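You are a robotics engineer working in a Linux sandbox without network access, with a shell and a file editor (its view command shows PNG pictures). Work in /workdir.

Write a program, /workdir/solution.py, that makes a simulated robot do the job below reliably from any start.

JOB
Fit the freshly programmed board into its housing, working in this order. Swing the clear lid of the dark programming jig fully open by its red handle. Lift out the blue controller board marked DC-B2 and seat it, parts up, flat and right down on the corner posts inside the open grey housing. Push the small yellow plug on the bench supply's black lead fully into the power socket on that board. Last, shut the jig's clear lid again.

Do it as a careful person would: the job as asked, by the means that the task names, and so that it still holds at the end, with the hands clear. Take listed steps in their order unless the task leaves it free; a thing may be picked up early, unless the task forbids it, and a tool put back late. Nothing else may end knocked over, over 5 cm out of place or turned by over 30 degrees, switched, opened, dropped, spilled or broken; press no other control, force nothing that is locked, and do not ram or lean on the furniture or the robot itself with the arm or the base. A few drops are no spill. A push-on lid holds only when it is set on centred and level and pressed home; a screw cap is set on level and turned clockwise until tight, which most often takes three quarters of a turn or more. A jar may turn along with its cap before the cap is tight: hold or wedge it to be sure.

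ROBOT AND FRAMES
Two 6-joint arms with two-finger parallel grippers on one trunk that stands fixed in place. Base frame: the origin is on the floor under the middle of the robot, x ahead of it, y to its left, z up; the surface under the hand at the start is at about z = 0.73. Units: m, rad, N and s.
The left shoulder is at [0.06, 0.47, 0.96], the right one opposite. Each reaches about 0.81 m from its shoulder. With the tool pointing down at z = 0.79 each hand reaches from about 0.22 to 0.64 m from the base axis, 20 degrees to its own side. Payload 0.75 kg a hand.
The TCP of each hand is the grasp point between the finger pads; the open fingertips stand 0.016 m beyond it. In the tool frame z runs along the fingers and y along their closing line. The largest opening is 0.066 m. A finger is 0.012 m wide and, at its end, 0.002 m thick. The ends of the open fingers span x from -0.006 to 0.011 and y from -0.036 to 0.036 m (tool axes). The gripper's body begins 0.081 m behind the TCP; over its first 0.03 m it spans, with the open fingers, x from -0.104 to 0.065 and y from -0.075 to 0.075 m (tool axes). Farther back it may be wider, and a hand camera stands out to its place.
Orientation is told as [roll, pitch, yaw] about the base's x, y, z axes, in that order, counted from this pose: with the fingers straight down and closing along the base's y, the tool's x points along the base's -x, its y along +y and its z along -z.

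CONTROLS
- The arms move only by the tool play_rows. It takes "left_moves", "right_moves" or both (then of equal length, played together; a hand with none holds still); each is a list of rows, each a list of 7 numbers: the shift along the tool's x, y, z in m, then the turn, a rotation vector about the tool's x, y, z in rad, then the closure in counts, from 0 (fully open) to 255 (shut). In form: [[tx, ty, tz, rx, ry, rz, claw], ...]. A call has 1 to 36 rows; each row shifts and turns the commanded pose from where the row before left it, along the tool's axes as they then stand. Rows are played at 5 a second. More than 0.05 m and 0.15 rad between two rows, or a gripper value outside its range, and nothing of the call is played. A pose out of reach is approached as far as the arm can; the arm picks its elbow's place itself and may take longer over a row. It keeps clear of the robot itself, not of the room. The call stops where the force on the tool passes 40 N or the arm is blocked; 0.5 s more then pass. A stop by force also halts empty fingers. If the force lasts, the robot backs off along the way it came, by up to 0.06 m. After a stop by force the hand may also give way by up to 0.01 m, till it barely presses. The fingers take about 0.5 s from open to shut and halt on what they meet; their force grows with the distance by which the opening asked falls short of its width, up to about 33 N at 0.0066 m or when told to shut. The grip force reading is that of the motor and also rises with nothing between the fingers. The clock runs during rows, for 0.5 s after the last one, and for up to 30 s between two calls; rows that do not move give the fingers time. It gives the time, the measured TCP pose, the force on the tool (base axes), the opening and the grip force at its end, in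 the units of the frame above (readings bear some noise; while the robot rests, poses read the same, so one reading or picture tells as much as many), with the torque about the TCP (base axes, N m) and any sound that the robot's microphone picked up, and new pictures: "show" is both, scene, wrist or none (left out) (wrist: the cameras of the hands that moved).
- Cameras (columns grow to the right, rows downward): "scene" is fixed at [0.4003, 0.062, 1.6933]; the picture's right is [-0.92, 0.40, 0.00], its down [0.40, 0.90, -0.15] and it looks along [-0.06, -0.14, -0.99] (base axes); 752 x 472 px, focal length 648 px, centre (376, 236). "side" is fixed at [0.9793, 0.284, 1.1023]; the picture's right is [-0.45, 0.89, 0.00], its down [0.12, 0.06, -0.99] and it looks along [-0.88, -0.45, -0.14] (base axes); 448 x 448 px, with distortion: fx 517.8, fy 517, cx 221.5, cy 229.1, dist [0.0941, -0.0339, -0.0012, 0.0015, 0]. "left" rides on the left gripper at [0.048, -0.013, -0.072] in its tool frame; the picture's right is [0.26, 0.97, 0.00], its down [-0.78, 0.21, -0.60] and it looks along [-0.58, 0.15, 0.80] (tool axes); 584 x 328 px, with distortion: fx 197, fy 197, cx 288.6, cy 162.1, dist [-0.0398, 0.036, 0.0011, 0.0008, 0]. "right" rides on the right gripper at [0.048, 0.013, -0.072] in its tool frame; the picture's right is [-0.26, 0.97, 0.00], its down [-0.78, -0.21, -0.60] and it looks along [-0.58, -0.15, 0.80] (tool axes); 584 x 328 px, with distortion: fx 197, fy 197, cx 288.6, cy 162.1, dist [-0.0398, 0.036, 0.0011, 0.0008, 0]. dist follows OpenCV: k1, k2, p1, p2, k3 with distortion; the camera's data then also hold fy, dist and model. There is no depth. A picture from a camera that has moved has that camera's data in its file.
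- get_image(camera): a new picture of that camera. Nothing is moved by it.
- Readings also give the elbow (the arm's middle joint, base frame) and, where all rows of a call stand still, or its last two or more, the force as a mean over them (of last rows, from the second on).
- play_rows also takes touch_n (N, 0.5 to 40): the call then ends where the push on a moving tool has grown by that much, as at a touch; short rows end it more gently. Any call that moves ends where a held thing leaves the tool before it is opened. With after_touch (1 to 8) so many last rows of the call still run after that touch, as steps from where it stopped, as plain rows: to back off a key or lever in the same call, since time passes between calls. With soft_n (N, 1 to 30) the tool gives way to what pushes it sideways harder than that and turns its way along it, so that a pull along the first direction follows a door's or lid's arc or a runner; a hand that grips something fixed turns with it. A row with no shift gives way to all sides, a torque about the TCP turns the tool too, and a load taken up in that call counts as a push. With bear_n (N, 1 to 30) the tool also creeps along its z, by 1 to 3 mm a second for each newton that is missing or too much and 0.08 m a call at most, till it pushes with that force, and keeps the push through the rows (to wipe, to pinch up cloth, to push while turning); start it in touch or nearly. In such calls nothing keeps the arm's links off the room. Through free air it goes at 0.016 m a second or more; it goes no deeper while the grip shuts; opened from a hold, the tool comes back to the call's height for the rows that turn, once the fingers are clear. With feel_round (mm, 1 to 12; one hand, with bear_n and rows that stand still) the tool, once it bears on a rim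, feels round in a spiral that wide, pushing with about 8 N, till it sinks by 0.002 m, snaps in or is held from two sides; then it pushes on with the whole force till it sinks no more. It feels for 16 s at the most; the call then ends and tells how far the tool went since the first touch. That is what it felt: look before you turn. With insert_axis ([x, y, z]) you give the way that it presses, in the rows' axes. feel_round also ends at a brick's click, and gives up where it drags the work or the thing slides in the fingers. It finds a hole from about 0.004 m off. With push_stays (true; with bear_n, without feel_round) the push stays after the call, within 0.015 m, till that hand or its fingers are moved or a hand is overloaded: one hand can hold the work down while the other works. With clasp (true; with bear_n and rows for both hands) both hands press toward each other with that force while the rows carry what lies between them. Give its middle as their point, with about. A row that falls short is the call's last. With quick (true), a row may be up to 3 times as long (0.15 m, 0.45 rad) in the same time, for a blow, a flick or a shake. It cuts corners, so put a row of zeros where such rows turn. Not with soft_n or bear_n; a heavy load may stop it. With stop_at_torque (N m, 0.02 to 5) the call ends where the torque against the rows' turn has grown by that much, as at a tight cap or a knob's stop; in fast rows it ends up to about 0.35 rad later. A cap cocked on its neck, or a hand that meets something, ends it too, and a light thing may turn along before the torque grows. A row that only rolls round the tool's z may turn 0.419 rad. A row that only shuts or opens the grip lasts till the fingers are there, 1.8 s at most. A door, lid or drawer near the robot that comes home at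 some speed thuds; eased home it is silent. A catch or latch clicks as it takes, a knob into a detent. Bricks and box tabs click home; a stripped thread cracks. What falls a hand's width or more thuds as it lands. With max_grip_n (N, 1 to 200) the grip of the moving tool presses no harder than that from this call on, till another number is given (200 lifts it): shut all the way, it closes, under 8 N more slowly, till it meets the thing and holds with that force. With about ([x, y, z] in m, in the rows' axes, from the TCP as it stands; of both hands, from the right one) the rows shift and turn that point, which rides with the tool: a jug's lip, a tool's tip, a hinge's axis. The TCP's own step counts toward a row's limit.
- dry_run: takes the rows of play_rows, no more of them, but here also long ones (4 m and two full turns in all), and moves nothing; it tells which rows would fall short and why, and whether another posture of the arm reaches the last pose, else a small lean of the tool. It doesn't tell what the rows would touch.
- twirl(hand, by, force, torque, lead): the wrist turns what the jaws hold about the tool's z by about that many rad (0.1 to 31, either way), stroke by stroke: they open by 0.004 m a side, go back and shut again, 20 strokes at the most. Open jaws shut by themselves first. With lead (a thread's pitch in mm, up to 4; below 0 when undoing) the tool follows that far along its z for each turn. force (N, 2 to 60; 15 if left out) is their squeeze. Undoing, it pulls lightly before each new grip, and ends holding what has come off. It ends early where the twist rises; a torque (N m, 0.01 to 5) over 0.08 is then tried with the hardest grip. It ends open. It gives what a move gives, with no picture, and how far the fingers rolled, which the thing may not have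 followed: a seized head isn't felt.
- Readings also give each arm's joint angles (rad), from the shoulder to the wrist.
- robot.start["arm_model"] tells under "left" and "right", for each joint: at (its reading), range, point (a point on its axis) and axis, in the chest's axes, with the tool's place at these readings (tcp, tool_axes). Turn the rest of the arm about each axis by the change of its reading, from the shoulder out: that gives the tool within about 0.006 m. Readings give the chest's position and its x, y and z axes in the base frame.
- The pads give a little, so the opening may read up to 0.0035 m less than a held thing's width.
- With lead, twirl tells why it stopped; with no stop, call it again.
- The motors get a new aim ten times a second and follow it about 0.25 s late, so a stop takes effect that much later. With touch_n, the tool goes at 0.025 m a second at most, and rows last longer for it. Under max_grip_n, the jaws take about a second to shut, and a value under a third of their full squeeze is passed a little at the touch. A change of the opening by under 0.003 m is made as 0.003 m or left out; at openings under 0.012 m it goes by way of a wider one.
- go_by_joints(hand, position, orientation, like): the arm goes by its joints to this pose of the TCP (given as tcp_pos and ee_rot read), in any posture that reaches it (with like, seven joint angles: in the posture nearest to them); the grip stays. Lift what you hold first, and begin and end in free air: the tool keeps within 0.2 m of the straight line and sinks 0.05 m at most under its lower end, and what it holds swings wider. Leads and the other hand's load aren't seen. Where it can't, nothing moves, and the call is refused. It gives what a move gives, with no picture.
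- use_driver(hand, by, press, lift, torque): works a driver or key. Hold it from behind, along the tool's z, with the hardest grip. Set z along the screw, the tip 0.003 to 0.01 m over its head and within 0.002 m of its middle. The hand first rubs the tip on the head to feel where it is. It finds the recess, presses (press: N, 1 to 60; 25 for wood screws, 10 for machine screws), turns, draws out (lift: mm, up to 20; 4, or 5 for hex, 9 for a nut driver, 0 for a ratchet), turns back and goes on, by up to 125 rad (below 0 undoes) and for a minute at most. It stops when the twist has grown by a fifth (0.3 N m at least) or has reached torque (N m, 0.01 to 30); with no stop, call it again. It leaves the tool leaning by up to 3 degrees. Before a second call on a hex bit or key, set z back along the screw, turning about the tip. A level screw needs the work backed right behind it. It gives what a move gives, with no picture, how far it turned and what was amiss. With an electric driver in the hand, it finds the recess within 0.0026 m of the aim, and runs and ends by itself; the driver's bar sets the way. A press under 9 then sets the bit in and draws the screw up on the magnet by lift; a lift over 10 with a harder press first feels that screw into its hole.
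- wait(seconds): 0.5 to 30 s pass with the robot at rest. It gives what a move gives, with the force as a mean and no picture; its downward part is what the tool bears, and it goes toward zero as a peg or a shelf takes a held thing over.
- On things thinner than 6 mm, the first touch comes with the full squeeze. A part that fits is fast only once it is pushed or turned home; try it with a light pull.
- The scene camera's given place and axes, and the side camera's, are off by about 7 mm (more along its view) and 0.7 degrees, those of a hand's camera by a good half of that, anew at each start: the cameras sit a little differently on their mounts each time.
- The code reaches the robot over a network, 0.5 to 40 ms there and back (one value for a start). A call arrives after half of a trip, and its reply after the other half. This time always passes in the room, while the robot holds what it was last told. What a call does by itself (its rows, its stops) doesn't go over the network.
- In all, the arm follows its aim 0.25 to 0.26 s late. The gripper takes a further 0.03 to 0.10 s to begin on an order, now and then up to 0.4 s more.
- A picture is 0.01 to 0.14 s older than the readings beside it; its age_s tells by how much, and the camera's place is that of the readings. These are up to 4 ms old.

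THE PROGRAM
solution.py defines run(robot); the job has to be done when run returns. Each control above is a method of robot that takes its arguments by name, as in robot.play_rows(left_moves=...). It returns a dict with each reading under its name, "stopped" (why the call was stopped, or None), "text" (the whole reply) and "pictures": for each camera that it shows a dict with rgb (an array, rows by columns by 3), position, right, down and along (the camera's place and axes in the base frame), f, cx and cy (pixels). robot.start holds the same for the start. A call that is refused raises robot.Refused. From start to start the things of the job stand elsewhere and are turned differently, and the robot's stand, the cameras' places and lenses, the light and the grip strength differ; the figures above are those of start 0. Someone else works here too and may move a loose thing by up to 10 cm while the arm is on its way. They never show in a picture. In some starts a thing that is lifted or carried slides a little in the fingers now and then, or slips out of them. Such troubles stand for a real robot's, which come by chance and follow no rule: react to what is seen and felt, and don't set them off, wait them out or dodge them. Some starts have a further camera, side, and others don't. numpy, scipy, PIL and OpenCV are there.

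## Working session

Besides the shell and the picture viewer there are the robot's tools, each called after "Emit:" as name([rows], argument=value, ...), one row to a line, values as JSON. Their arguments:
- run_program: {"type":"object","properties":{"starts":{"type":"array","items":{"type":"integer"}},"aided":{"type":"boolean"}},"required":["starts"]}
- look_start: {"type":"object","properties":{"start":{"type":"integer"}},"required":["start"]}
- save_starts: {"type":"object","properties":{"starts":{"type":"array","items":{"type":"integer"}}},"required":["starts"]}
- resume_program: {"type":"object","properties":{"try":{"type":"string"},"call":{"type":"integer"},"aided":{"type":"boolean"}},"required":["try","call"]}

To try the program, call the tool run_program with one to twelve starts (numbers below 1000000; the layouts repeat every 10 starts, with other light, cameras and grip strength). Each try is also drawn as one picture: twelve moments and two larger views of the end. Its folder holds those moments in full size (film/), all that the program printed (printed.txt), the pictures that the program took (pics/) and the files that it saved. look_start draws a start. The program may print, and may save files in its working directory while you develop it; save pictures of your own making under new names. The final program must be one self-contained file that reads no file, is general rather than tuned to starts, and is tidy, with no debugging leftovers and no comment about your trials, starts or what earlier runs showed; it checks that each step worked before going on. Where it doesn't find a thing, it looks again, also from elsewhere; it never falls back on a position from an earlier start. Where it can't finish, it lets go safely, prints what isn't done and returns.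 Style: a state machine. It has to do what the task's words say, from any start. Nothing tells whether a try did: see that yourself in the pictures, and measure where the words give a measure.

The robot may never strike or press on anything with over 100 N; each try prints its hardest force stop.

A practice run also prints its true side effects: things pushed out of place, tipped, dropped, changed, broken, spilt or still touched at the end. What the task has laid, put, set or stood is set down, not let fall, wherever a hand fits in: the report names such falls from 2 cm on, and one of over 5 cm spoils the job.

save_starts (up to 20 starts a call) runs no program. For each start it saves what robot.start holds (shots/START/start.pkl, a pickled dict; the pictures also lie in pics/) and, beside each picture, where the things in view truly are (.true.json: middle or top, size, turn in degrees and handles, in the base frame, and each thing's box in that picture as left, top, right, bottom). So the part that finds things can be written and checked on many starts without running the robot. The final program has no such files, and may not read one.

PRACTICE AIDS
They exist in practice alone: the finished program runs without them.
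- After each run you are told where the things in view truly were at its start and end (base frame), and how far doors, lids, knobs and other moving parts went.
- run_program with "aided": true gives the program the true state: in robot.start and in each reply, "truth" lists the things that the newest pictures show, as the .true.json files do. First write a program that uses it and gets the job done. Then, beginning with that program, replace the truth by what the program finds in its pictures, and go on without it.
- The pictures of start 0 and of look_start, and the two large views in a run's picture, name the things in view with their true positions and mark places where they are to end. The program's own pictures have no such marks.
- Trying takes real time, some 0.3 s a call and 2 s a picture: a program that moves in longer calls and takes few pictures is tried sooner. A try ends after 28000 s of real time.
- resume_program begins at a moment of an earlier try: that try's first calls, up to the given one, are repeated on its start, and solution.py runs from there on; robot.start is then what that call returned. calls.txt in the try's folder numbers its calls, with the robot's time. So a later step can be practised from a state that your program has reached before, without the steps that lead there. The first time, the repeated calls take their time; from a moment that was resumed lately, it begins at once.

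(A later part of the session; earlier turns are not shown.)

```bash
cd /workdir && wc -l src/* && cat src/50_job.py
```

```text
   94 src/10_geometry.py
  283 src/20_vision.py
  201 src/30_models.py
  229 src/40_arm.py
  642 src/50_job.py
 1449 total
# ---------------------------------------------------------------- the bench

class Bench:
    """What is known of the things, and the looks and moves that all steps share."""

    # How far a thing may seem off its expected pose: shifts and turns along its own axes.
    AFAR = [0.02, 0.02, 0.008, 0.012, 0.012, 0.1]
    ROUGH = [0.02, 0.02, 0.02, 0.07, 0.07, 0.07]
    FINE = [0.01, 0.01, 0.004, 0.02, 0.02, 0.04]

    def __init__(self, robot):
        self.robot = robot
        self.hands = [Hand(robot, "left"), Hand(robot, "right")]
        self.jig = self.housing = self.board = self.plug = None
        self.lid = 0.0
        self.shapes = {"shut jig": jig_shape(True), "jig": jig_shape(False), "handle": HandleShape(),
                       "loaded jig": jig_shape(False).add(board_shape(), NEST), "plug": PlugShape(),
                       "empty housing": housing_shape(True), "housing": housing_shape(False),
                       "board": board_shape(), "seated board": seated_shape()}

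    def crowding(self, T, points, margin=0.006):
        """How deep these points of the tool come into the bench, the jig or the housing."""
        points = carry(T, points)
        depth = TABLE + margin - points[:, 2].min()
        lid = None if self.jig is None else lid_pose(self.jig, self.lid)
        for frame, boxes in ((self.jig, JIG_SOLIDS), (lid, LID_SOLIDS), (self.housing, WALLS)):
            if frame is not None:
                local, (low, high) = carry(inverse(frame), points)[:, None], np.moveaxis(boxes, 2, 0)
                depth = max(depth, np.minimum(local - low, high - local).min(2).max() + margin)
        return max(depth, 0.0)

    def awkwardness(self, hand, poses, opening=0.026):
        points = np.vstack([GRIPPER_CLOUD, finger_cloud([opening])])
        return hand.chain.strain(poses) + 600 * max(self.crowding(T, points) for T in poses)

    @staticmethod
    def easiest(choices, trouble):
        """The best of (dislike, choice) pairs, with each choice's trouble added to its dislike."""
        best, least = None, 60.0
        for dislike, choice in sorted(choices, key=lambda pair: pair[0]):
            if dislike < least and (total := dislike + trouble(*choice)) < least:
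                best, least = choice, total
        return best

    def travel(self, hand, T):
        """Goes to a pose, straight if that way is free, else over the things."""
        points = np.vstack([GRIPPER_CLOUD, finger_cloud([hand.opening])])
        allowed = max(self.crowding(end, points, 0.025) for end in (hand.pose, T))
        for height in TABLE + np.array([0, 0.16, 0.24, 0.33]):
            path = hand.line([[*end[:2, 3], max(height, end[2, 3])] for end in (hand.pose, T)] + [T], 0.03)
            if max(self.crowding(step, points, 0.025) for step in path) <= allowed + 0.001:
                break
        return hand.follow(path)

    def park(self, *hands):
        for hand in hands:
            side = np.sign(hand.chain.shoulder[1])
            rest = tool([0.31, 0.36 * side, TABLE + 0.34], -25 * side, 0)
            for _ in range(3):
                if np.linalg.norm(hand.place - rest[:3, 3]) > 0.04:
                    self.travel(hand, rest)
            hand.grip(hand.WIDEST)

    def others(self, hand):
        return [other for other in self.hands if other is not hand]

    def withdraw(self, hand, opening=0.026):
        """Lets go and draws the fingers back along themselves."""
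        hand.relax()
        hand.grip(opening)
        back = unit(0.3 * UP - hand.pose[:3, 2])
        hand.follow([shifted(hand.pose, way * back) for way in (0.006, 0.014, 0.024, 0.036, 0.05, 0.07)])

    def overviews(self):
        """Pictures of the bench: the scene camera's first, then those of the empty hands from several places."""
        empty = [hand for hand in self.hands if not hand.holds]
        self.park(*empty)
        yield View(self.robot.get_image(camera="scene")["pictures"]["scene"])
        for hand in empty:
            side = np.sign(hand.chain.shoulder[1])
            for x, y, heading in ((0.27, 0.28, 0), (0.42, 0.25, -10), (0.27, 0.08, 0), (0.42, 0.08, -30)):
                self.travel(hand, tool([x, y * side, TABLE + 0.34], heading * side, 10))
                yield hand.view()
            self.park(hand)

    def look_for(self, name, last, turns, least):
        """Looks over the bench for a thing that stands on it. Returns the view and the pose seen."""
        guess = level([0.45, 0, TABLE], 0) if last is None else last
        for view in self.overviews():
            spread = self.AFAR if view.pose[2, 3] > TABLE + 0.6 else self.ROUGH
            seen = find(view, self.shapes[name], guess, 0.35, turns, spread, least)
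            if seen is not None:
                return view, seen
        return None, None

    def find_jig(self):
        """Finds the jig and the angle of its lid."""
        if self.jig is None:
            view, seen = self.look_for("shut jig", None, np.arange(0, 360, 7.5), 0.44)
        else:
            view, seen = self.look_for("jig", self.jig, np.arange(-45, 46, 7.5), 0.45)
        if seen is None:
            return False
        self.jig = level([*seen[:2, 3], TABLE], yaw_of(seen))
        angles = np.arange(0, LID_OPEN + 6.0)
        best, redness = reddest(view, np.array([carry(lid_pose(seen, a), HANDLE + ARCH) for a in angles]))
        self.lid = 0.0 if angles[best] < 25 else min(angles[best], LID_OPEN)
        return redness > 0.15

    def find_housing(self, name):
        _, seen = self.look_for(name, self.housing, np.arange(0, 180, 7.5), 0.6)
        if seen is not None:
            like = yaw_of(self.jig if self.housing is None else self.housing)
            self.housing = level([*seen[:2, 3], TABLE], like + wrap(2 * (yaw_of(seen) - like)) / 2)
        return seen is not None

    def sight(self, hand, view, name, known, spread, reach=0.05, least=0.55):
        """Finds a level thing from near by and corrects the hand's pose by it."""
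        seen = find(view, self.shapes[name], known, reach, (-14, -7, 0, 7, 14), spread, least)
        return None if seen is None else hand.agree(view, seen, known)


# ---------------------------------------------------------------- the job

class Job(Bench):
    """The state machine: each state is a method that returns the name of the next."""

    STEPS = ["open the jig's lid", "seat the board in the housing", "plug the supply lead in", "shut the jig's lid"]
    MOST_VISITS = 8

    def __init__(self, robot):
        super().__init__(robot)
        self.done, self.visits = 0, Counter()
        self.hand = self.held = self.taken = None
        self.not_plugs, self.plug_views = [], []

    def run(self, state="start"):
        while state:
            self.visits[state] += 1
            if self.visits[state] > self.MOST_VISITS:
                state = "give_up"
            try:
                state = getattr(self, state)()
            except self.robot.Refused:
                state = None if state == "give_up" else "give_up"

    def start(self):
        for hand in self.hands:
            hand.calibrate(self.robot.start["pictures"][hand.name])
        return "survey"

    def survey(self):
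        return "open_lid" if self.find_jig() and self.find_housing("empty housing") else "survey"

    # The lid

    def handle_grip(self, angle, side, lean):
        """The fingers lean along the handle's bar and turn with the lid by half of its angle."""
        place = carry(lid_pose(self.jig, angle), HANDLE - 0.02 * side * EX)
        return tool(place, yaw_of(self.jig) / DEG + 90 * (1 - side), lean, 0.5 * side * angle)

    def sight_handle(self, hand, reach):
        view, known = hand.view(), offset(lid_pose(self.jig, self.lid), HANDLE)
        steps = np.linspace(-reach, reach, 25)
        shifts = grid(steps, steps, [0]) @ view.pose[:3, :3].T
        best, _ = reddest(view, carry(known, ARCH) + shifts[:, None])
        seen, match = track([view], self.shapes["handle"], shifted(known, shifts[best]),
                            [0.01, 0.01, 0.01, 0.02, 0.02, 0.04], (12, 8, 6, 4, 3, 2))
        if match < 0.45:
            return False
        jig = offset(hand.agree(view, seen, known), -HANDLE) @ inverse(lid_pose(np.eye(4), self.lid))
        self.jig = level([*jig[:2, 3], TABLE], yaw_of(jig))
        return True

    def choose_handle_grip(self):
        """The hand, the end of the bar that it comes from and its lean, or None."""
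        return self.easiest(
            [(0.04 * abs(lean - 52), (hand, side, lean))
             for hand in self.hands for side in (1, -1) for lean in range(12, 58, 5)],
            lambda hand, side, lean: hand.chain.strain([self.handle_grip(a, side, lean) for a in (0, 45, LID_OPEN)]))

    def grip_handle(self, hand, side, lean):
        def back(away):
            T = self.handle_grip(self.lid, side, lean)
            return shifted(T, away * unit(lid_pose(self.jig, self.lid)[:3, 2] - 2 * T[:3, 2]))

        self.travel(hand, back(0.1))
        hand.grip(0.034)
        for reach, away in ((0.05, 0.05), (0.025, 0.025), (0.012, 0.0)):
            if not self.sight_handle(hand, reach):
                return False
            hand.settle(back(away), 0.002 + 0.05 * away, 3)
        hand.grip(0)
        return hand.holds

    def hold_jig_down(self, hand, side):
        """The jig stands loose and its catch can lift it: shut fingers press on the front of its top."""
        def touch(heading, lean, height=0.0):
            T = self.jig @ tool([0.025 * side, 0.062, JIG_TOP + height], heading, lean)
            return offset(T, (-0.008, 0, -0.016))

        choice = self.easiest(
            [(0.02 * abs(lean - 50) + 0.01 * abs(turned - 30), (-90 - side * turned, lean))
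             for turned in range(0, 61, 10) for lean in range(40, 61, 5)],
            lambda heading, lean: self.awkwardness(
                hand, [offset(touch(heading, lean, 0.007), (0, 0, -away)) for away in (0, 0.05)], 0))
        if choice is None:
            return True
        self.travel(hand, self.jig @ tool([0, 0.07, 0.2], choice[0], 18))
        jig = self.sight(hand, hand.view(), "shut jig" if self.lid == 0 else "jig", self.jig, self.ROUGH, least=0.45)
        if jig is None:
            return False
        self.jig = jig
        hand.grip(0)
        self.travel(hand, offset(touch(*choice, 0.03), (0, 0, -0.06)))
        hand.settle(touch(*choice, 0.008), 0.002)
        hand.move(touch(*choice, -0.004), 0.003, force=-1.0 * UP)
        hand.follow([hand.pose] * 2, -8.0 * UP)
        return True

    def swing_lid(self, hand, end):
        """Leads the handle along its arc, in short steps from wherever it has got to."""
        def bearing():
            _, y, z = carry(inverse(self.jig), hand.place) - HINGE
            return np.arctan2(z, y) / DEG

        def turned(angle):
            motion = swing(carry(self.jig, HINGE), self.jig[:3, 0] * angle * DEG)
            return pose(turn(self.jig[:3, 0] * angle * DEG / 2) @ hand.pose[:3, :3], carry(motion, hand.place))

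        zero, way, start = bearing() - self.lid, np.sign(end - LID_OPEN / 2), hand.pose
        for force in np.arange(4, 21, 1.5):
            if way > 0 and self.lid < 4.5 and hand.holds:
                hand.follow([start], force * UP, fine=True)
                self.lid = bearing() - zero
        for _ in range(16):
            step = np.clip(way * (end - self.lid), 3, 16)
            along = unit(turned(way * (step + 1))[:3, 3] - turned(way * step)[:3, 3])
            unstopped = hand.follow([turned(way * a) for a in np.linspace(0, step, 2 + int(step / 2.1))[1:]], along)
            before, self.lid = self.lid, bearing() - zero
            stalled = unstopped and way * (self.lid - before) < 1 and abs(end - self.lid) < 10
            if stalled or way * (self.lid - end) > 6 or not hand.holds:
                break

    def open_lid(self):
        choice = self.choose_handle_grip()
        if choice is None:
            return "give_up"
        hand, side, _ = choice
        helper, = self.others(hand)
        if not self.hold_jig_down(helper, side):
            return "check_open"
        if self.grip_handle(*choice):
            self.swing_lid(hand, LID_OPEN)
        self.withdraw(hand, 0.034)
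        self.withdraw(helper, 0)
        return "check_open"

    def check_open(self):
        if not self.find_jig():
            return "check_open"
        if self.lid < LID_OPEN - 4:
            return "open_lid"
        self.done = max(self.done, 1)
        self.board = shifted(self.jig, UP * NEST)
        return "take_board" if self.find_housing("empty housing") else "give_up"

    def shut_lid(self):
        if not self.find_jig():
            return "shut_lid"
        choice = self.choose_handle_grip()
        if choice is None:
            return "give_up"
        hand = choice[0]
        hand.heard = ""
        if self.grip_handle(*choice):
            self.swing_lid(hand, 0)
        pressed, down = hand.holds and self.lid < 10, hand.pose
        for force in (4, 8, 12, 16, 20):
            if pressed and "click" not in hand.heard:
                hand.follow([down] * 2, -force * UP)
        self.withdraw(hand, 0.034)
        return "check_shut" if pressed else "shut_lid"

    def check_shut(self):
        if not self.find_jig():
            return "check_shut"
        if self.lid > 0:
            return "shut_lid"
        self.done = 4
        return "finish"

    # The board

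    @staticmethod
    def socket_grip(board, heading, lean):
        """The board is wider than the gripper opens, so it is taken by its socket."""
        sin, cos = np.sin(lean * DEG), np.cos(lean * DEG)
        back = (0.0035 * cos - 0.0125 * sin) * turn(UP * heading * DEG)[:, 0]
        return board @ tool(SOCKET * [1, 1, 0] + back + UP * (0.016 * cos + 0.008 * sin + 0.0015), heading, lean)

    def seat(self, turned=False):
        return self.housing @ level(UP * SEAT, np.pi * turned)

    def find_board(self):
        """Looks for a board that is not where it was expected."""
        if not self.find_jig():
            return "find_board"
        for view in self.overviews():
            for height in (0.002, RIM, NEST - 0.008):
                guess = level([*self.housing[:2, 3], TABLE + height], yaw_of(self.housing))
                seen = find(view, self.shapes["board"], guess, 0.3, np.arange(0, 360, 10),
                            [0.02, 0.02, 0.02, 0.2, 0.2, 0.2], 0.6)
                if seen is not None:
                    self.board = seen
                    self.find_housing("housing")
                    return "take_board"
        return "give_up"

    def take_board(self):
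        def trouble(hand, heading, lean, turned):
            ends = [self.socket_grip(T, heading, lean) for T in (self.board, self.seat(turned))]
            return self.awkwardness(hand, ends + [shifted(ends[1], UP * 0.11)])
< truncated lines 330-337 >
...eading, lean, turned = choice
        self.park(*self.others(hand))
        self.travel(hand, shifted(offset(self.socket_grip(self.board, heading, lean / 2), (0.03, 0, 0)), UP * 0.08))
        spread = [0.02, 0.02, 0.02, 0.15, 0.15, 0.1]
        for height in (0.035, 0.014, 0.0, 0.0):
            view = hand.view()
            if height > 0.03 and np.linalg.norm(self.board[:3, 3] - carry(self.jig, UP * NEST)) < 0.02:
                if (jig := self.sight(hand, view, "loaded jig", self.jig, self.ROUGH)) is not None:
                    self.jig, self.board = jig, shifted(jig, UP * NEST)
            seen = find(view, self.shapes["board"], self.board, 0.015 + height, (-10, 0, 10), spread, 0.5)
            if seen is None:
                self.withdraw(hand)
                return "find_board"
            self.board, spread = seen, self.FINE
            hand.grip(0.025)
            hand.settle(shifted(self.socket_grip(self.board, heading, lean), UP * height), 0.0012 + 0.06 * height)
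        self.hand, self.taken, self.held = hand, hand.pose, inverse(hand.pose) @ self.board
        self.housing = self.housing @ level(np.zeros(3), np.pi * turned)
        hand.grip(0)
        if hand.holds:
            hand.move(shifted(hand.pose, UP * 0.03), 0.006)
        return "seat_board"

    def watch_board(self, view, name):
        """Sees how the board sits in the fingers now."""
        expected = self.hand.pose @ self.held
        for spread, reaches in (([0.001] * 3 + [0.03] * 3, (6, 4, 3, 2)),
                                ([0.005] * 3 + [0.2] * 3, (30, 20, 14, 10, 6, 4, 3, 2))):
            seen, match = track([view], self.shapes[name], expected, spread, reaches)
            if match > 0.55:
                self.held = inverse(self.hand.pose) @ seen
                return True
        return False

    def seat_board(self):
        hand = self.hand
        if not hand.holds:
            self.withdraw(hand)
            return "find_board"
        if not self.watch_board(hand.view(), "board"):
            return "put_board_back"
        aside = unit(-hand.pose[:3, 2] * [1, 1, 0] + 0.2 * hand.pose[:3, 0] * [1, 1, 0])
        high = max((hand.pose @ self.held)[2, 3] - TABLE - SEAT, 0.06)
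        hand.move(shifted(hand.pose, UP * (TABLE + SEAT + high - (hand.pose @ self.held)[2, 3])))
        hand.move(shifted(self.seat(), UP * high + 0.03 * aside) @ inverse(self.held))
        spread = self.ROUGH
        for height, side in ((0.07, 0.03), (0.045, 0.02), (0.028, 0), (0.011, 0), (0.008, 0)):
            if hand.holds:
                hand.settle(shifted(self.seat(), UP * height + side * aside) @ inverse(self.held),
                            0.0005 + 0.05 * height)
            if not hand.holds:
                return "seat_board"
            view = hand.view()
            if not self.watch_board(view, "board" if height > 0.02 else "seated board"):
                return "put_board_back"
            view.cover(carry(hand.pose @ self.held, BOARD_CORNERS))
            seen = self.sight(hand, view, "empty housing", self.housing, spread, 0.01 + 0.6 * height,
                              0.65 if height > 0.02 else 0.45)
            if seen is None:
                return "refind_housing"
            self.housing, spread = seen, self.FINE
        hand.settle(shifted(self.seat(), UP * 0.008) @ inverse(self.held), 0.0008)
        hand.move(shifted(self.seat(), -UP * 0.002) @ inverse(self.held), 0.003, force=-0.5 * UP)
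        self.withdraw(hand, 0.025)
        return "check_board"

    def refind_housing(self):
        """Holds the board over the place that it came from, where it hides the housing least."""
        hand, above = self.hand, shifted(self.taken, UP * 0.03)
        hand.move(shifted(hand.pose, UP * max(0.03, above[2, 3] - hand.place[2])))
        hand.move(pose(above[:3, :3], [*above[:2, 3], hand.place[2]]))
        return "seat_board" if not hand.holds or self.find_housing("empty housing") else "put_board_back"

    def put_back(self):
        """Sets what the hand holds down where it was taken from."""
        hand = self.hand
        if hand is not None and hand.holds:
            high = max(self.taken[2, 3] + 0.03, hand.place[2] + 0.03)
            for T in (hand.pose, self.taken):
                hand.move(shifted(T, UP * (high - T[2, 3])))
            hand.settle(shifted(self.taken, UP * 0.012), 0.002)
            hand.move(self.taken, 0.004, force=-0.5 * UP)
        if hand is not None:
            self.withdraw(hand)

    def put_board_back(self):
        self.put_back()
        return "find_board"

    def inspect_board(self, hand, view):
        """Finds housing and board in one picture. Returns how far the board is off its seat, or None."""
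        housing = self.sight(hand, view, "housing", self.housing, self.ROUGH)
        if housing is None:
            return None
        self.housing = housing
        board = find(view, self.shapes["seated board"], self.seat(), 0.03, (-10, 0, 10),
                     [0.01, 0.01, 0.006, 0.08, 0.08, 0.1], 0.5)
        if board is None:
            return None
        self.board = board
        return carry(inverse(self.seat()) @ board, BOARD_CORNERS) - BOARD_CORNERS

    def check_board(self):
        hand, offs = self.hand, []
        heading = yaw_of(hand.pose @ np.diag([-1.0, 1, -1, 1])) / DEG
        for turned in (0, 25):
            self.travel(hand, offset(tool(carry(self.housing, UP * 0.115), heading + turned, 18), (0.035, 0, 0)))
            hand.grip(hand.WIDEST)
            if (off := self.inspect_board(hand, hand.view())) is not None:
                offs.append(off)
        if not offs:
            return "find_board"
        off = np.mean(offs, 0)
        if off[:, 2].max() > 0.003 or abs(off[:, :2]).max() > 0.004:
            return "take_board"
        self.done = max(self.done, 2)
        return "find_plug"

    # The plug

    @staticmethod
    def plug_grip(plug, heading, lean):
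        return offset(plug @ tool(np.zeros(3), heading, lean), (-0.002, 0, -0.008))

    def radial(self, hand, place):
        x, y = (place - hand.chain.shoulder)[:2]
        return np.arctan2(y, x) / DEG

    def find_plug(self):
        def possible(spot):
            x, y, _ = carry(inverse(self.jig), spot)
            return (max(abs(x), abs(y)) > 0.112 and np.linalg.norm(spot - self.housing[:3, 3]) < 0.45
                    and all(np.linalg.norm(spot - other) > 0.02 for other in self.not_plugs))

        for view in self.overviews():
            spots = [spot for spot in yellow_spots(view, TABLE + 0.02) if possible(spot)]
            if spots:
                self.plug = level(min(spots, key=lambda spot: np.linalg.norm(spot - self.housing[:3, 3])), 0)
                self.plug_views = [(view, self.plug)]
                return "take_plug"
        self.not_plugs = []
        return "find_plug"

    def sight_plug(self, hand, view, reach):
        """Finds the standing plug from near by and corrects the hand's height by it."""
        starts = [self.plug] + [level(spot, 0) for spot in yellow_spots(view, self.plug[2, 3] - 0.002)
                                if np.linalg.norm(spot - self.plug[:3, 3]) < reach]
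        seen, match = max((track([view], self.shapes["plug"], T, [0.02, 0.02, 0.004, 0.03, 0.03, 0.001],
                                 (10, 6, 4, 3, 2)) for T in starts), key=lambda fit: fit[1])
        if match < 0.6:
            return False
        rise = 0.7 * (TABLE - FOOT[2] - seen[2, 3])
        hand.shift, view.pose = hand.shift + UP * rise, shifted(view.pose, UP * rise)
        self.plug = level(view.meet(view.pixels(seen[:3, 3] + UP * rise), TABLE - FOOT[2]), 0)
        return True

    def take_plug(self):
        place = self.plug[:3, 3]
        hand = min(self.hands, key=lambda hand: np.linalg.norm(place - hand.chain.shoulder))
        self.park(*self.others(hand))
        radial, views = self.radial(hand, place), []
        for height, turned, reach in ((0.11, 30, 0.13), (0.09, -35, 0.04)):
            hovers = [offset(tool(self.plug[:3, 3] + UP * height, radial + turned, lean), (0.02, 0, 0))
                      for lean in range(10, 46, 7)]
            self.travel(hand, min(hovers, key=lambda T: hand.chain.strain([T])))
            view = hand.view()
            if not self.sight_plug(hand, view, reach):
                self.not_plugs += [place] * (not views)
                return "find_plug"
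            views.append((view, self.plug))
        if np.linalg.norm(self.plug[:3, 3] - place) < 0.04:
            views += self.plug_views
        things = surroundings(views)

        def dislike(heading, lean):
            """Whatever stands in the fingers' way, the lead above all, may knock the plug over."""
            met = finger_depth(carry(inverse(self.plug_grip(np.eye(4), heading, lean)), things), 0.026)
            return 0.03 * np.clip(1 + met / 0.004, 0, 1).sum() + 0.03 * abs(lean - 12) + 0.004 * abs(heading)

        choice = self.easiest(
            [(dislike(radial + turned, lean), (radial + turned, lean))
             for turned in range(-120, 121, 10) for lean in (5, 12, 20, 28, 36)],
            lambda heading, lean: self.awkwardness(
                hand, [offset(self.plug_grip(self.plug, heading, lean), (0, 0, -away)) for away in (0, 0.06)]))
        if choice is None:
            return "give_up"
        hand.grip(0.026)
        for away in (0.075, 0.045, 0.022, 0.0):
            hand.settle(offset(self.plug_grip(self.plug, *choice), (0, 0, -away)), 0.001 + 0.05 * away)
            if away and not self.sight_plug(hand, hand.view(), 0.02 + away):
                self.withdraw(hand, 0.026)
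                return "find_plug"
        self.hand, self.taken = hand, hand.pose
        self.held = inverse(hand.pose) @ self.plug @ level(np.zeros(3), choice[0] * DEG)
        self.held[1, 3] = 0
        hand.grip(0)
        if hand.holds:
            hand.move(shifted(hand.pose, UP * 0.055), 0.01)
            self.watch_plug(hand.view())
        return "aim_plug"

    def watch_plug(self, view):
        """Sees how the plug sits in the fingers now: it can slide along them and tip between them."""
        seen, match = track([view], self.shapes["plug"], self.hand.pose @ self.held,
                            [0.001, 0.001, 0.004, 0.04, 0.08, 0.001], (14, 10, 6, 4, 3, 2))
        if match > 0.4:
            self.held = inverse(self.hand.pose) @ seen
        return match > 0.4

    def sight_socket(self, view, spread):
        seen = self.sight(self.hand, view, "seated board", self.seat(), spread)
        if seen is not None:
            self.housing = shifted(seen, -UP * SEAT)
        return seen is not None

    def plug_offset(self, spread):
        """Looks at plug and socket. Returns the view, or None if the socket isn't there."""
        hand = self.hand
        view = hand.view()
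        self.watch_plug(view)
        view.cover(carry(hand.pose @ self.held, self.shapes["plug"].skin))
        return view if self.sight_socket(view, spread) else None

    def aim_plug(self):
        hand = self.hand

        def over(height, heading):
            return level(carry(self.seat(), SOCKET) - FOOT + UP * height, heading * DEG) @ inverse(self.held)

        if not hand.holds:
            self.withdraw(hand)
            return "find_plug"
        now = yaw_of(hand.pose @ self.held) / DEG
        choice = self.easiest([(0.004 * abs(heading - now) + 0.004 * abs(heading), (heading,))
                               for heading in range(-130, 131, 10)],
                              lambda heading: self.awkwardness(hand, [over(0, heading), over(0.035, heading)]))
        if choice is None:
            return "give_up"
        spread = self.ROUGH
        for height in (0.035, 0.014, 0.006):
            hand.settle(over(height, *choice), 0.001 + 0.08 * height)
            if not hand.holds:
                return "aim_plug"
            if not self.plug_offset(spread):
                return "refind_socket"
            spread = self.FINE
        for _ in range(3):
            hand.settle(over(0.005, *choice), 0.0008)
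            hand.move(over(-0.003, *choice), 0.002, force=-0.5 * UP)
            if not hand.holds or not (view := self.plug_offset(self.FINE)):
                break
            # The foot rests on the socket's top, which tells how far it is from the camera.
            plug, socket = hand.pose @ self.held, carry(self.seat(), SOCKET)
            foot = view.meet(view.pixels(carry(plug, FOOT)), socket[2])
            dbg('touch', (foot - socket) * 1e3, (foot - carry(plug, FOOT)) * 1e3, tilt_of(plug) / DEG)
            if np.linalg.norm(foot - socket) < 0.0027:
                return "push_plug"
            self.held = inverse(hand.pose) @ shifted(plug, foot - carry(plug, FOOT))
            hand.move(shifted(hand.pose, UP * 0.005), 0.003)
        hand.move(shifted(hand.pose, UP * 0.02), 0.005)
        return "aim_plug"

    def refind_socket(self):
        hand, above = self.hand, shifted(self.taken, UP * 0.06)
        hand.move(shifted(hand.pose, UP * max(0, above[2, 3] - hand.place[2])))
        hand.move(above)
        return "aim_plug" if not hand.holds or self.find_housing("housing") else "give_up"

    def push_plug(self):
        """Pushes harder and harder till the plug snaps in, steering against any drift of the loose housing."""
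        hand, touch, steer = self.hand, self.hand.pose, np.zeros(3)
        outward = unit((hand.place - hand.chain.shoulder) * [1, 1, 0])
        hand.heard = ""
        for force in np.arange(4, 27, 2.0):
            steer -= 500 * (hand.place - touch[:3, 3]) * [1, 1, 0]
            unstopped = hand.follow([shifted(touch, -0.001 * UP)] * 2, force * (0.1 * outward - UP) + steer)
            if "snap" in hand.heard or not unstopped or np.linalg.norm(hand.place - touch[:3, 3]) > 0.007:
                break
        hand.relax()
        if "snap" in hand.heard:
            self.withdraw(hand, 0.026)
            return "check_plug"
        hand.move(shifted(hand.pose, UP * 0.02), 0.005)
        return "aim_plug"

    def check_plug(self):
        hand = self.hand
        hand.grip(hand.WIDEST)
        view = hand.view()
        home = level(carry(self.seat(), SOCKET) - FOOT, 0)
        off = self.inspect_board(hand, view)
        seen, match = track([view], self.shapes["plug"], home, [0.004, 0.004, 0.002, 0.1, 0.1, 0.001])
        dbg('check', None if off is None else off[::2].ravel() * 1e3, match, (seen[:3, 3] - home[:3, 3]) * 1e3, tilt_of(seen) / DEG)
        if match < 0.5 or np.linalg.norm(seen[:3, 3] - home[:3, 3]) > 0.005:
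            return "find_plug"
        self.done = 3
        return "shut_lid"

    # The end

    def give_up(self):
        print("Not done:", "; ".join(self.STEPS[self.done:]))
        self.put_back()
        return "finish"

    def finish(self):
        self.park(*self.hands)
        return None


def run(robot):
    Job(robot).run()
```

```bash
cd /workdir && cat src/10_geometry.py src/40_arm.py; sed -n 326,340p src/50_job.py
```

```text
"""Moves the programmed board from its jig into its housing, plugs the supply lead in and shuts the jig."""
from collections import Counter

import cv2
import numpy as np
from scipy import ndimage
from scipy.spatial.transform import Rotation

DEG = np.pi / 180
EX, EY, UP = np.eye(3)
TABLE = 0.73


# ---------------------------------------------------------------- geometry

def unit(v):
    v = np.asarray(v, float)
    return v / np.maximum(np.linalg.norm(v, axis=-1, keepdims=True), 1e-12)


def turn(vector):
    return Rotation.from_rotvec(vector).as_matrix()


def turn_vector(matrix):
    return Rotation.from_matrix(matrix).as_rotvec()


def square(matrix):
    """The nearest true rotation."""
    return Rotation.from_matrix(matrix).as_matrix()


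def pose(rotation, place):
    T = np.eye(4)
    T[:3, :3], T[:3, 3] = rotation, place
    return T


def inverse(T):
    return np.linalg.inv(T)


def carry(T, points):
    return np.asarray(points, float) @ T[:3, :3].T + T[:3, 3]


def shifted(T, offset):
    return pose(T[:3, :3], T[:3, 3] + offset)


def offset(T, step):
    """The pose moved along its own axes."""
    return pose(T[:3, :3], carry(T, step))


def swing(point, vector):
    """The motion that turns by a rotation vector about a point."""
    R = turn(vector)
    return pose(R, point - R @ np.asarray(point, float))


def level(place, yaw):
    return pose(turn(UP * yaw), place)


def yaw_of(T):
    return np.arctan2(T[1, 0], T[0, 0])


def tilt_of(T):
    return np.arccos(np.clip(T[2, 2], -1, 1))


def wrap(angle):
    return (angle + np.pi) % (2 * np.pi) - np.pi


def tool(place, heading, lean, roll=0.0):
    """Tool pose whose fingers lean from straight down toward a heading (degrees)."""
    R = turn(UP * heading * DEG) @ turn(EX * roll * DEG) @ turn(-EY * lean * DEG)
    return pose(R @ np.diag([-1.0, 1.0, -1.0]), place)


def between(A, B, step, angle):
    """Evenly spaced poses from A (left out) to B."""
    w, d = turn_vector(A[:3, :3].T @ B[:3, :3]), B[:3, 3] - A[:3, 3]
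    n = max(1, int(np.ceil(max(np.linalg.norm(d) / step, np.linalg.norm(w) / angle))))
    return [pose(A[:3, :3] @ turn(w * k / n), A[:3, 3] + d * k / n) for k in range(1, n + 1)]


def grid(*axes):
    return np.stack(np.meshgrid(*axes, indexing="ij"), -1).reshape(-1, len(axes))


# ---------------------------------------------------------------- the arms

class Chain:
    """The kinematics of one arm."""

    def __init__(self, start, name):
        model = start["arm_model"][name]
        chest = pose(square(np.array(start["chest axes"]).T), start["chest position"])
        self.used = [0, 1, 3, 4, 5, 6]
        self.zero = np.array(model["at"])[self.used]
        self.limits = np.array(model["range"])[self.used]
        self.points = carry(chest, np.array(model["point"])[self.used])
        self.axes = unit(np.array(model["axis"])[self.used]) @ chest[:3, :3].T
        self.tip = chest @ pose(square(np.array(model["tool_axes"]).T), model["tcp"])
        self.shoulder = self.points[1]

    def forward(self, q):
        """The tool's pose and its Jacobian."""
        T, points, axes = np.eye(4), [], []
        for point, axis, R in zip(self.points, self.axes, turn(self.axes * (q - self.zero)[:, None])):
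            points.append(carry(T, point))
            axes.append(T[:3, :3] @ axis)
            T = T @ pose(R, point - R @ point)
        T = T @ self.tip
        return T, np.vstack([np.cross(axes, T[:3, 3] - np.array(points)).T, np.array(axes).T])

    def solve(self, T, q):
        """Joint angles near q for a pose, and by how much they miss it."""
        scale = np.array([1, 1, 1, 0.2, 0.2, 0.2])
        for _ in range(60):
            now, J = self.forward(q)
            miss = scale * np.r_[T[:3, 3] - now[:3, 3], turn_vector(T[:3, :3] @ now[:3, :3].T)]
            if np.linalg.norm(miss) < 3e-5:
                break
            J = J * scale[:, None]
            step = np.linalg.solve(J.T @ J + 2e-5 * np.eye(6), J.T @ miss)
            q = np.clip(q + step * min(1, 0.3 / max(abs(step).max(), 1e-9)), *self.limits.T)
        return q, np.linalg.norm(miss)

    def strain(self, poses):
        """0 for poses that the arm holds at ease; it grows near the ends of its reach and ranges."""
        worst = 0.0
        for T in poses:
            q, miss = self.solve(T, self.zero)
            stretch = np.linalg.norm(T[:3, 3] - 0.2 * T[:3, 2] - self.shoulder)
            room = np.minimum(q - self.limits[:, 0], self.limits[:, 1] - q).min()
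            worst = max(worst, 1000 * miss + max(0, (stretch - 0.56) / 0.02) ** 2
                        + max(0, (0.08 - room) / 0.04) + max(0, (0.5 - q[4]) / 0.15) ** 2)
        return worst


class Hand:
    """One arm with its gripper and camera.

    Poses are true ones: what the camera has shown of the readings' error is allowed for. The
    joints are soft and stick, so each is led by its friction band and by the load it is to bear.
    """

    # Small rolls make the robot solve for its joints anew, which it skips for a pose that is nearly met.
    NUDGES = (0.03, -0.03, 0.03, -0.03, 0.014, -0.014, 0.014, 0)
    STIFFNESS = np.array([50.0, 130.0, 230.0, 10.4, 37.0, 10.4])
    WIDEST = 0.066

    def __init__(self, robot, name):
        self.robot, self.name, self.reply = robot, name, robot.start
        self.chain = Chain(robot.start, name)
        self.command, self.claw = self.read, 0
        self.friction = np.array([[0, -9, 2, 0, -3, 0], [2, 20, 4.5, 0.5, 1, 0.5]], float).T * 1e-3
        self.doubt = np.array([np.diag([0.005, 0.0005 + 0.1 * band]) ** 2 for band in self.friction[:, 1]])
        self.twist, self.shift, self.heard = np.eye(3), np.zeros(3), ""
        self.mount, self.mount_match = None, 0.0

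    @property
    def read(self):
        R = Rotation.from_euler("xyz", self.reply[self.name + "_ee_rot"]).as_matrix()
        return pose(R @ np.diag([-1.0, 1.0, -1.0]), self.reply[self.name + "_tcp_pos"])

    @property
    def pose(self):
        return pose(self.twist @ self.read[:3, :3], self.read[:3, 3] + self.shift)

    @property
    def place(self):
        return self.pose[:3, 3]

    @property
    def joints(self):
        return self.chain.solve(self.read, np.array(self.reply[self.name + "_joint angles"])[self.chain.used])[0]

    @property
    def opening(self):
        return self.reply[self.name + "_width"]

    @property
    def holds(self):
        return self.claw == 255 and self.opening > 0.004

    def as_read(self, T):
        return pose(self.twist.T @ T[:3, :3], T[:3, 3] - self.shift)

    def play(self, commands):
        """Sends these commanded poses as rows. Returns False if the call was stopped."""
        path = [self.command]
        for T in commands:
            path += between(path[-1], T, 0.048, 0.145)
        for first in range(1, len(path), 36):
            steps = [inverse(A) @ B for A, B in zip(path[first - 1:], path[first:first + 36])]
            rows = [[*map(float, D[:3, 3]), *map(float, turn_vector(D[:3, :3])), self.claw] for D in steps]
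            self.reply = self.robot.play_rows(**{self.name + "_moves": rows})
            self.heard += str(self.reply.get("heard", ""))
            if self.reply["stopped"]:
                self.command = self.read
                return False
            if "out of reach" in self.reply["text"]:
                self.command = self.read
                self.reply = self.robot.go_by_joints(hand=self.name, position=self.reply[self.name + "_tcp_pos"],
                                                     orientation=self.reply[self.name + "_ee_rot"],
                                                     like=self.reply[self.name + "_joint angles"])
                return False
            self.command = path[first + len(rows) - 1]
        return True

    def follow(self, poses, force=None, fine=False):
        """Goes through the poses: in free air, or against something with a force."""
        q = first = self.joints
        rest, way = q.copy(), np.zeros(6)
        aim = self.chain.solve(self.command, q)[0]
        sag, band = self.friction.T
        aims = []
        for T in poses:
            q = self.chain.solve(self.as_read(T), q)[0]
            load = 0 if force is None else self.chain.forward(q)[1][:3].T @ force / self.STIFFNESS
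            moves = (abs(q - rest) > 0.0004) | (force is not None)
            way = np.where(moves, np.clip((q - rest + load) / 0.0004, -1, 1), way)
            if not aims:
                aims.append(np.where(moves, rest + sag + load + 0.8 * way * band, aim))
            aim = np.where(moves, q + sag + load + way * band, aim)
            rest = np.where(moves, q, rest)
            aims.append(aim)
        aims += [aim + [0, 0, 0, 0, 0, roll] for roll in (self.NUDGES if fine else [0])]
        done = self.play([self.chain.forward(c)[0] for c in aims + [aim]])
        if done and force is None:
            self.learn(aim - self.joints, way, abs(self.joints - first).max(), 0.0012 if fine else 0.005)
        return done

    def learn(self, lags, ways, travel, noise):
        """A Kalman step on each joint's sag and friction band, from how far it stayed behind its aim."""
        for friction, doubt, lag, way in zip(self.friction, self.doubt, lags, ways):
            doubt[0, 0] += (0.0005 + 0.01 * travel) ** 2
            if way:
                h = np.array([1, way])
                gain = doubt @ h / (h @ doubt @ h + (noise + 0.005 * travel) ** 2)
                friction += gain * np.clip(lag - h @ friction, -0.015, 0.015)
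                doubt -= np.outer(gain, h @ doubt)
        self.friction = np.clip(self.friction, [-0.04, 0], [0.04, 0.03])

    def line(self, places, step):
        """Poses from here through these places to a last pose.

        The tool turns as if the joints turned evenly, so the wrist never has to straighten.
        """
        corners = np.array([self.place, *places[:-1], places[-1][:3, 3]])
        first, last = self.joints, self.chain.solve(self.as_read(places[-1]), self.chain.zero)[0]
        along = np.r_[0, np.cumsum(np.linalg.norm(np.diff(corners, axis=0), axis=1) + 1e-9)]
        count = int(max(along[-1] / step, abs(last - first).max() / 0.12)) + 1
        return [pose(self.twist @ self.chain.forward(first + share * (last - first))[0][:3, :3],
                     [np.interp(share * along[-1], along, axis) for axis in corners.T])
                for share in np.arange(1, count + 1) / count]

    def move(self, T, step=0.02, **options):
        return self.follow(self.line([T], step), **options)

    def settle(self, T, within, tries=4):
        """Moves until the hand is that near to the pose."""
        for _ in range(tries):
            miss = inverse(self.pose) @ T
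            if np.linalg.norm(miss[:3, 3]) < within and np.linalg.norm(turn_vector(miss[:3, :3])) < 12 * within:
                return
            self.move(T, 0.015, fine=True)

    def relax(self):
        """Takes the load off the joints where the hand stands."""
        self.play([self.chain.forward(self.joints + self.friction[:, 0])[0]] * 2)

    def grip(self, opening):
        claw = int(round(255 * (1 - opening / self.WIDEST)))
        if claw != self.claw:
            self.claw = claw
            self.play([self.command] * 5)

    def calibrate(self, picture):
        """Finds the camera's place on the hand from where it sees the fingertips."""
        view = View(picture)
        given = inverse(self.read) @ view.pose
        view.pose = np.eye(4)
        for reach in (20, 30, 12):
            M, match = track([view], finger_shape(self.opening), inverse(given), [0.005] * 3 + [0.004] * 3,
                             (reach, 14, 10, 6, 4, 3, 2))
            if self.mount is None or match > self.mount_match:
                self.mount, self.mount_match = inverse(M), match

    def view(self):
        picture = self.robot.get_image(camera=self.name)["pictures"][self.name]
        if self.mount_match < 0.8 and self.opening > 0.06:
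            self.calibrate(picture)
        view = View(picture)
        view.pose = self.pose @ self.mount
        for hull in finger_hulls(self.opening):
            view.cover(carry(self.pose, hull))
        return view

    def agree(self, view, seen, known):
        """Corrects the hand's pose, and with it the view's, by a thing whose pose is known.

        What is too much for an error of the hand is the thing's own move: returns its pose.
        """
        R = square(known[:3, :3] @ seen[:3, :3].T)
        if abs(yaw_of(R @ self.twist)) > 8 * DEG:
            R = turn(-UP * yaw_of(R)) @ R
        place = self.place + R @ (seen[:3, 3] - self.place)
        error = known[:3, 3] - place
        if np.linalg.norm((self.shift + error)[:2]) > 0.03:
            error[:2] = 0
        self.twist, self.shift = R @ self.twist, self.shift + error
        view.pose = self.pose @ self.mount
        return pose(R @ seen[:3, :3], place + error)


            [(0.04 * abs(lean - 27) + 0.5 * (heading != -90) + 0.5 * turned, (hand, heading, lean, turned))
             for hand in self.hands for heading in (-90, 0, 90, 180) for lean in range(3, 46, 6) for turned in (0, 1)],
            trouble)
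        if choice is None:
            return "give_up"
        hand, heading, lean, turned = choice
        self.park(*self.others(hand))
        self.travel(hand, shifted(offset(self.socket_grip(self.board, heading, lean / 2), (0.03, 0, 0)), UP * 0.08))
        spread = [0.02, 0.02, 0.02, 0.15, 0.15, 0.1]
        for height in (0.035, 0.014, 0.0, 0.0):
            view = hand.view()
            if height > 0.03 and np.linalg.norm(self.board[:3, 3] - carry(self.jig, UP * NEST)) < 0.02:
                if (jig := self.sight(hand, view, "loaded jig", self.jig, self.ROUGH)) is not None:
                    self.jig, self.board = jig, shifted(jig, UP * NEST)
            seen = find(view, self.shapes["board"], self.board, 0.015 + height, (-10, 0, 10), spread, 0.5)
```

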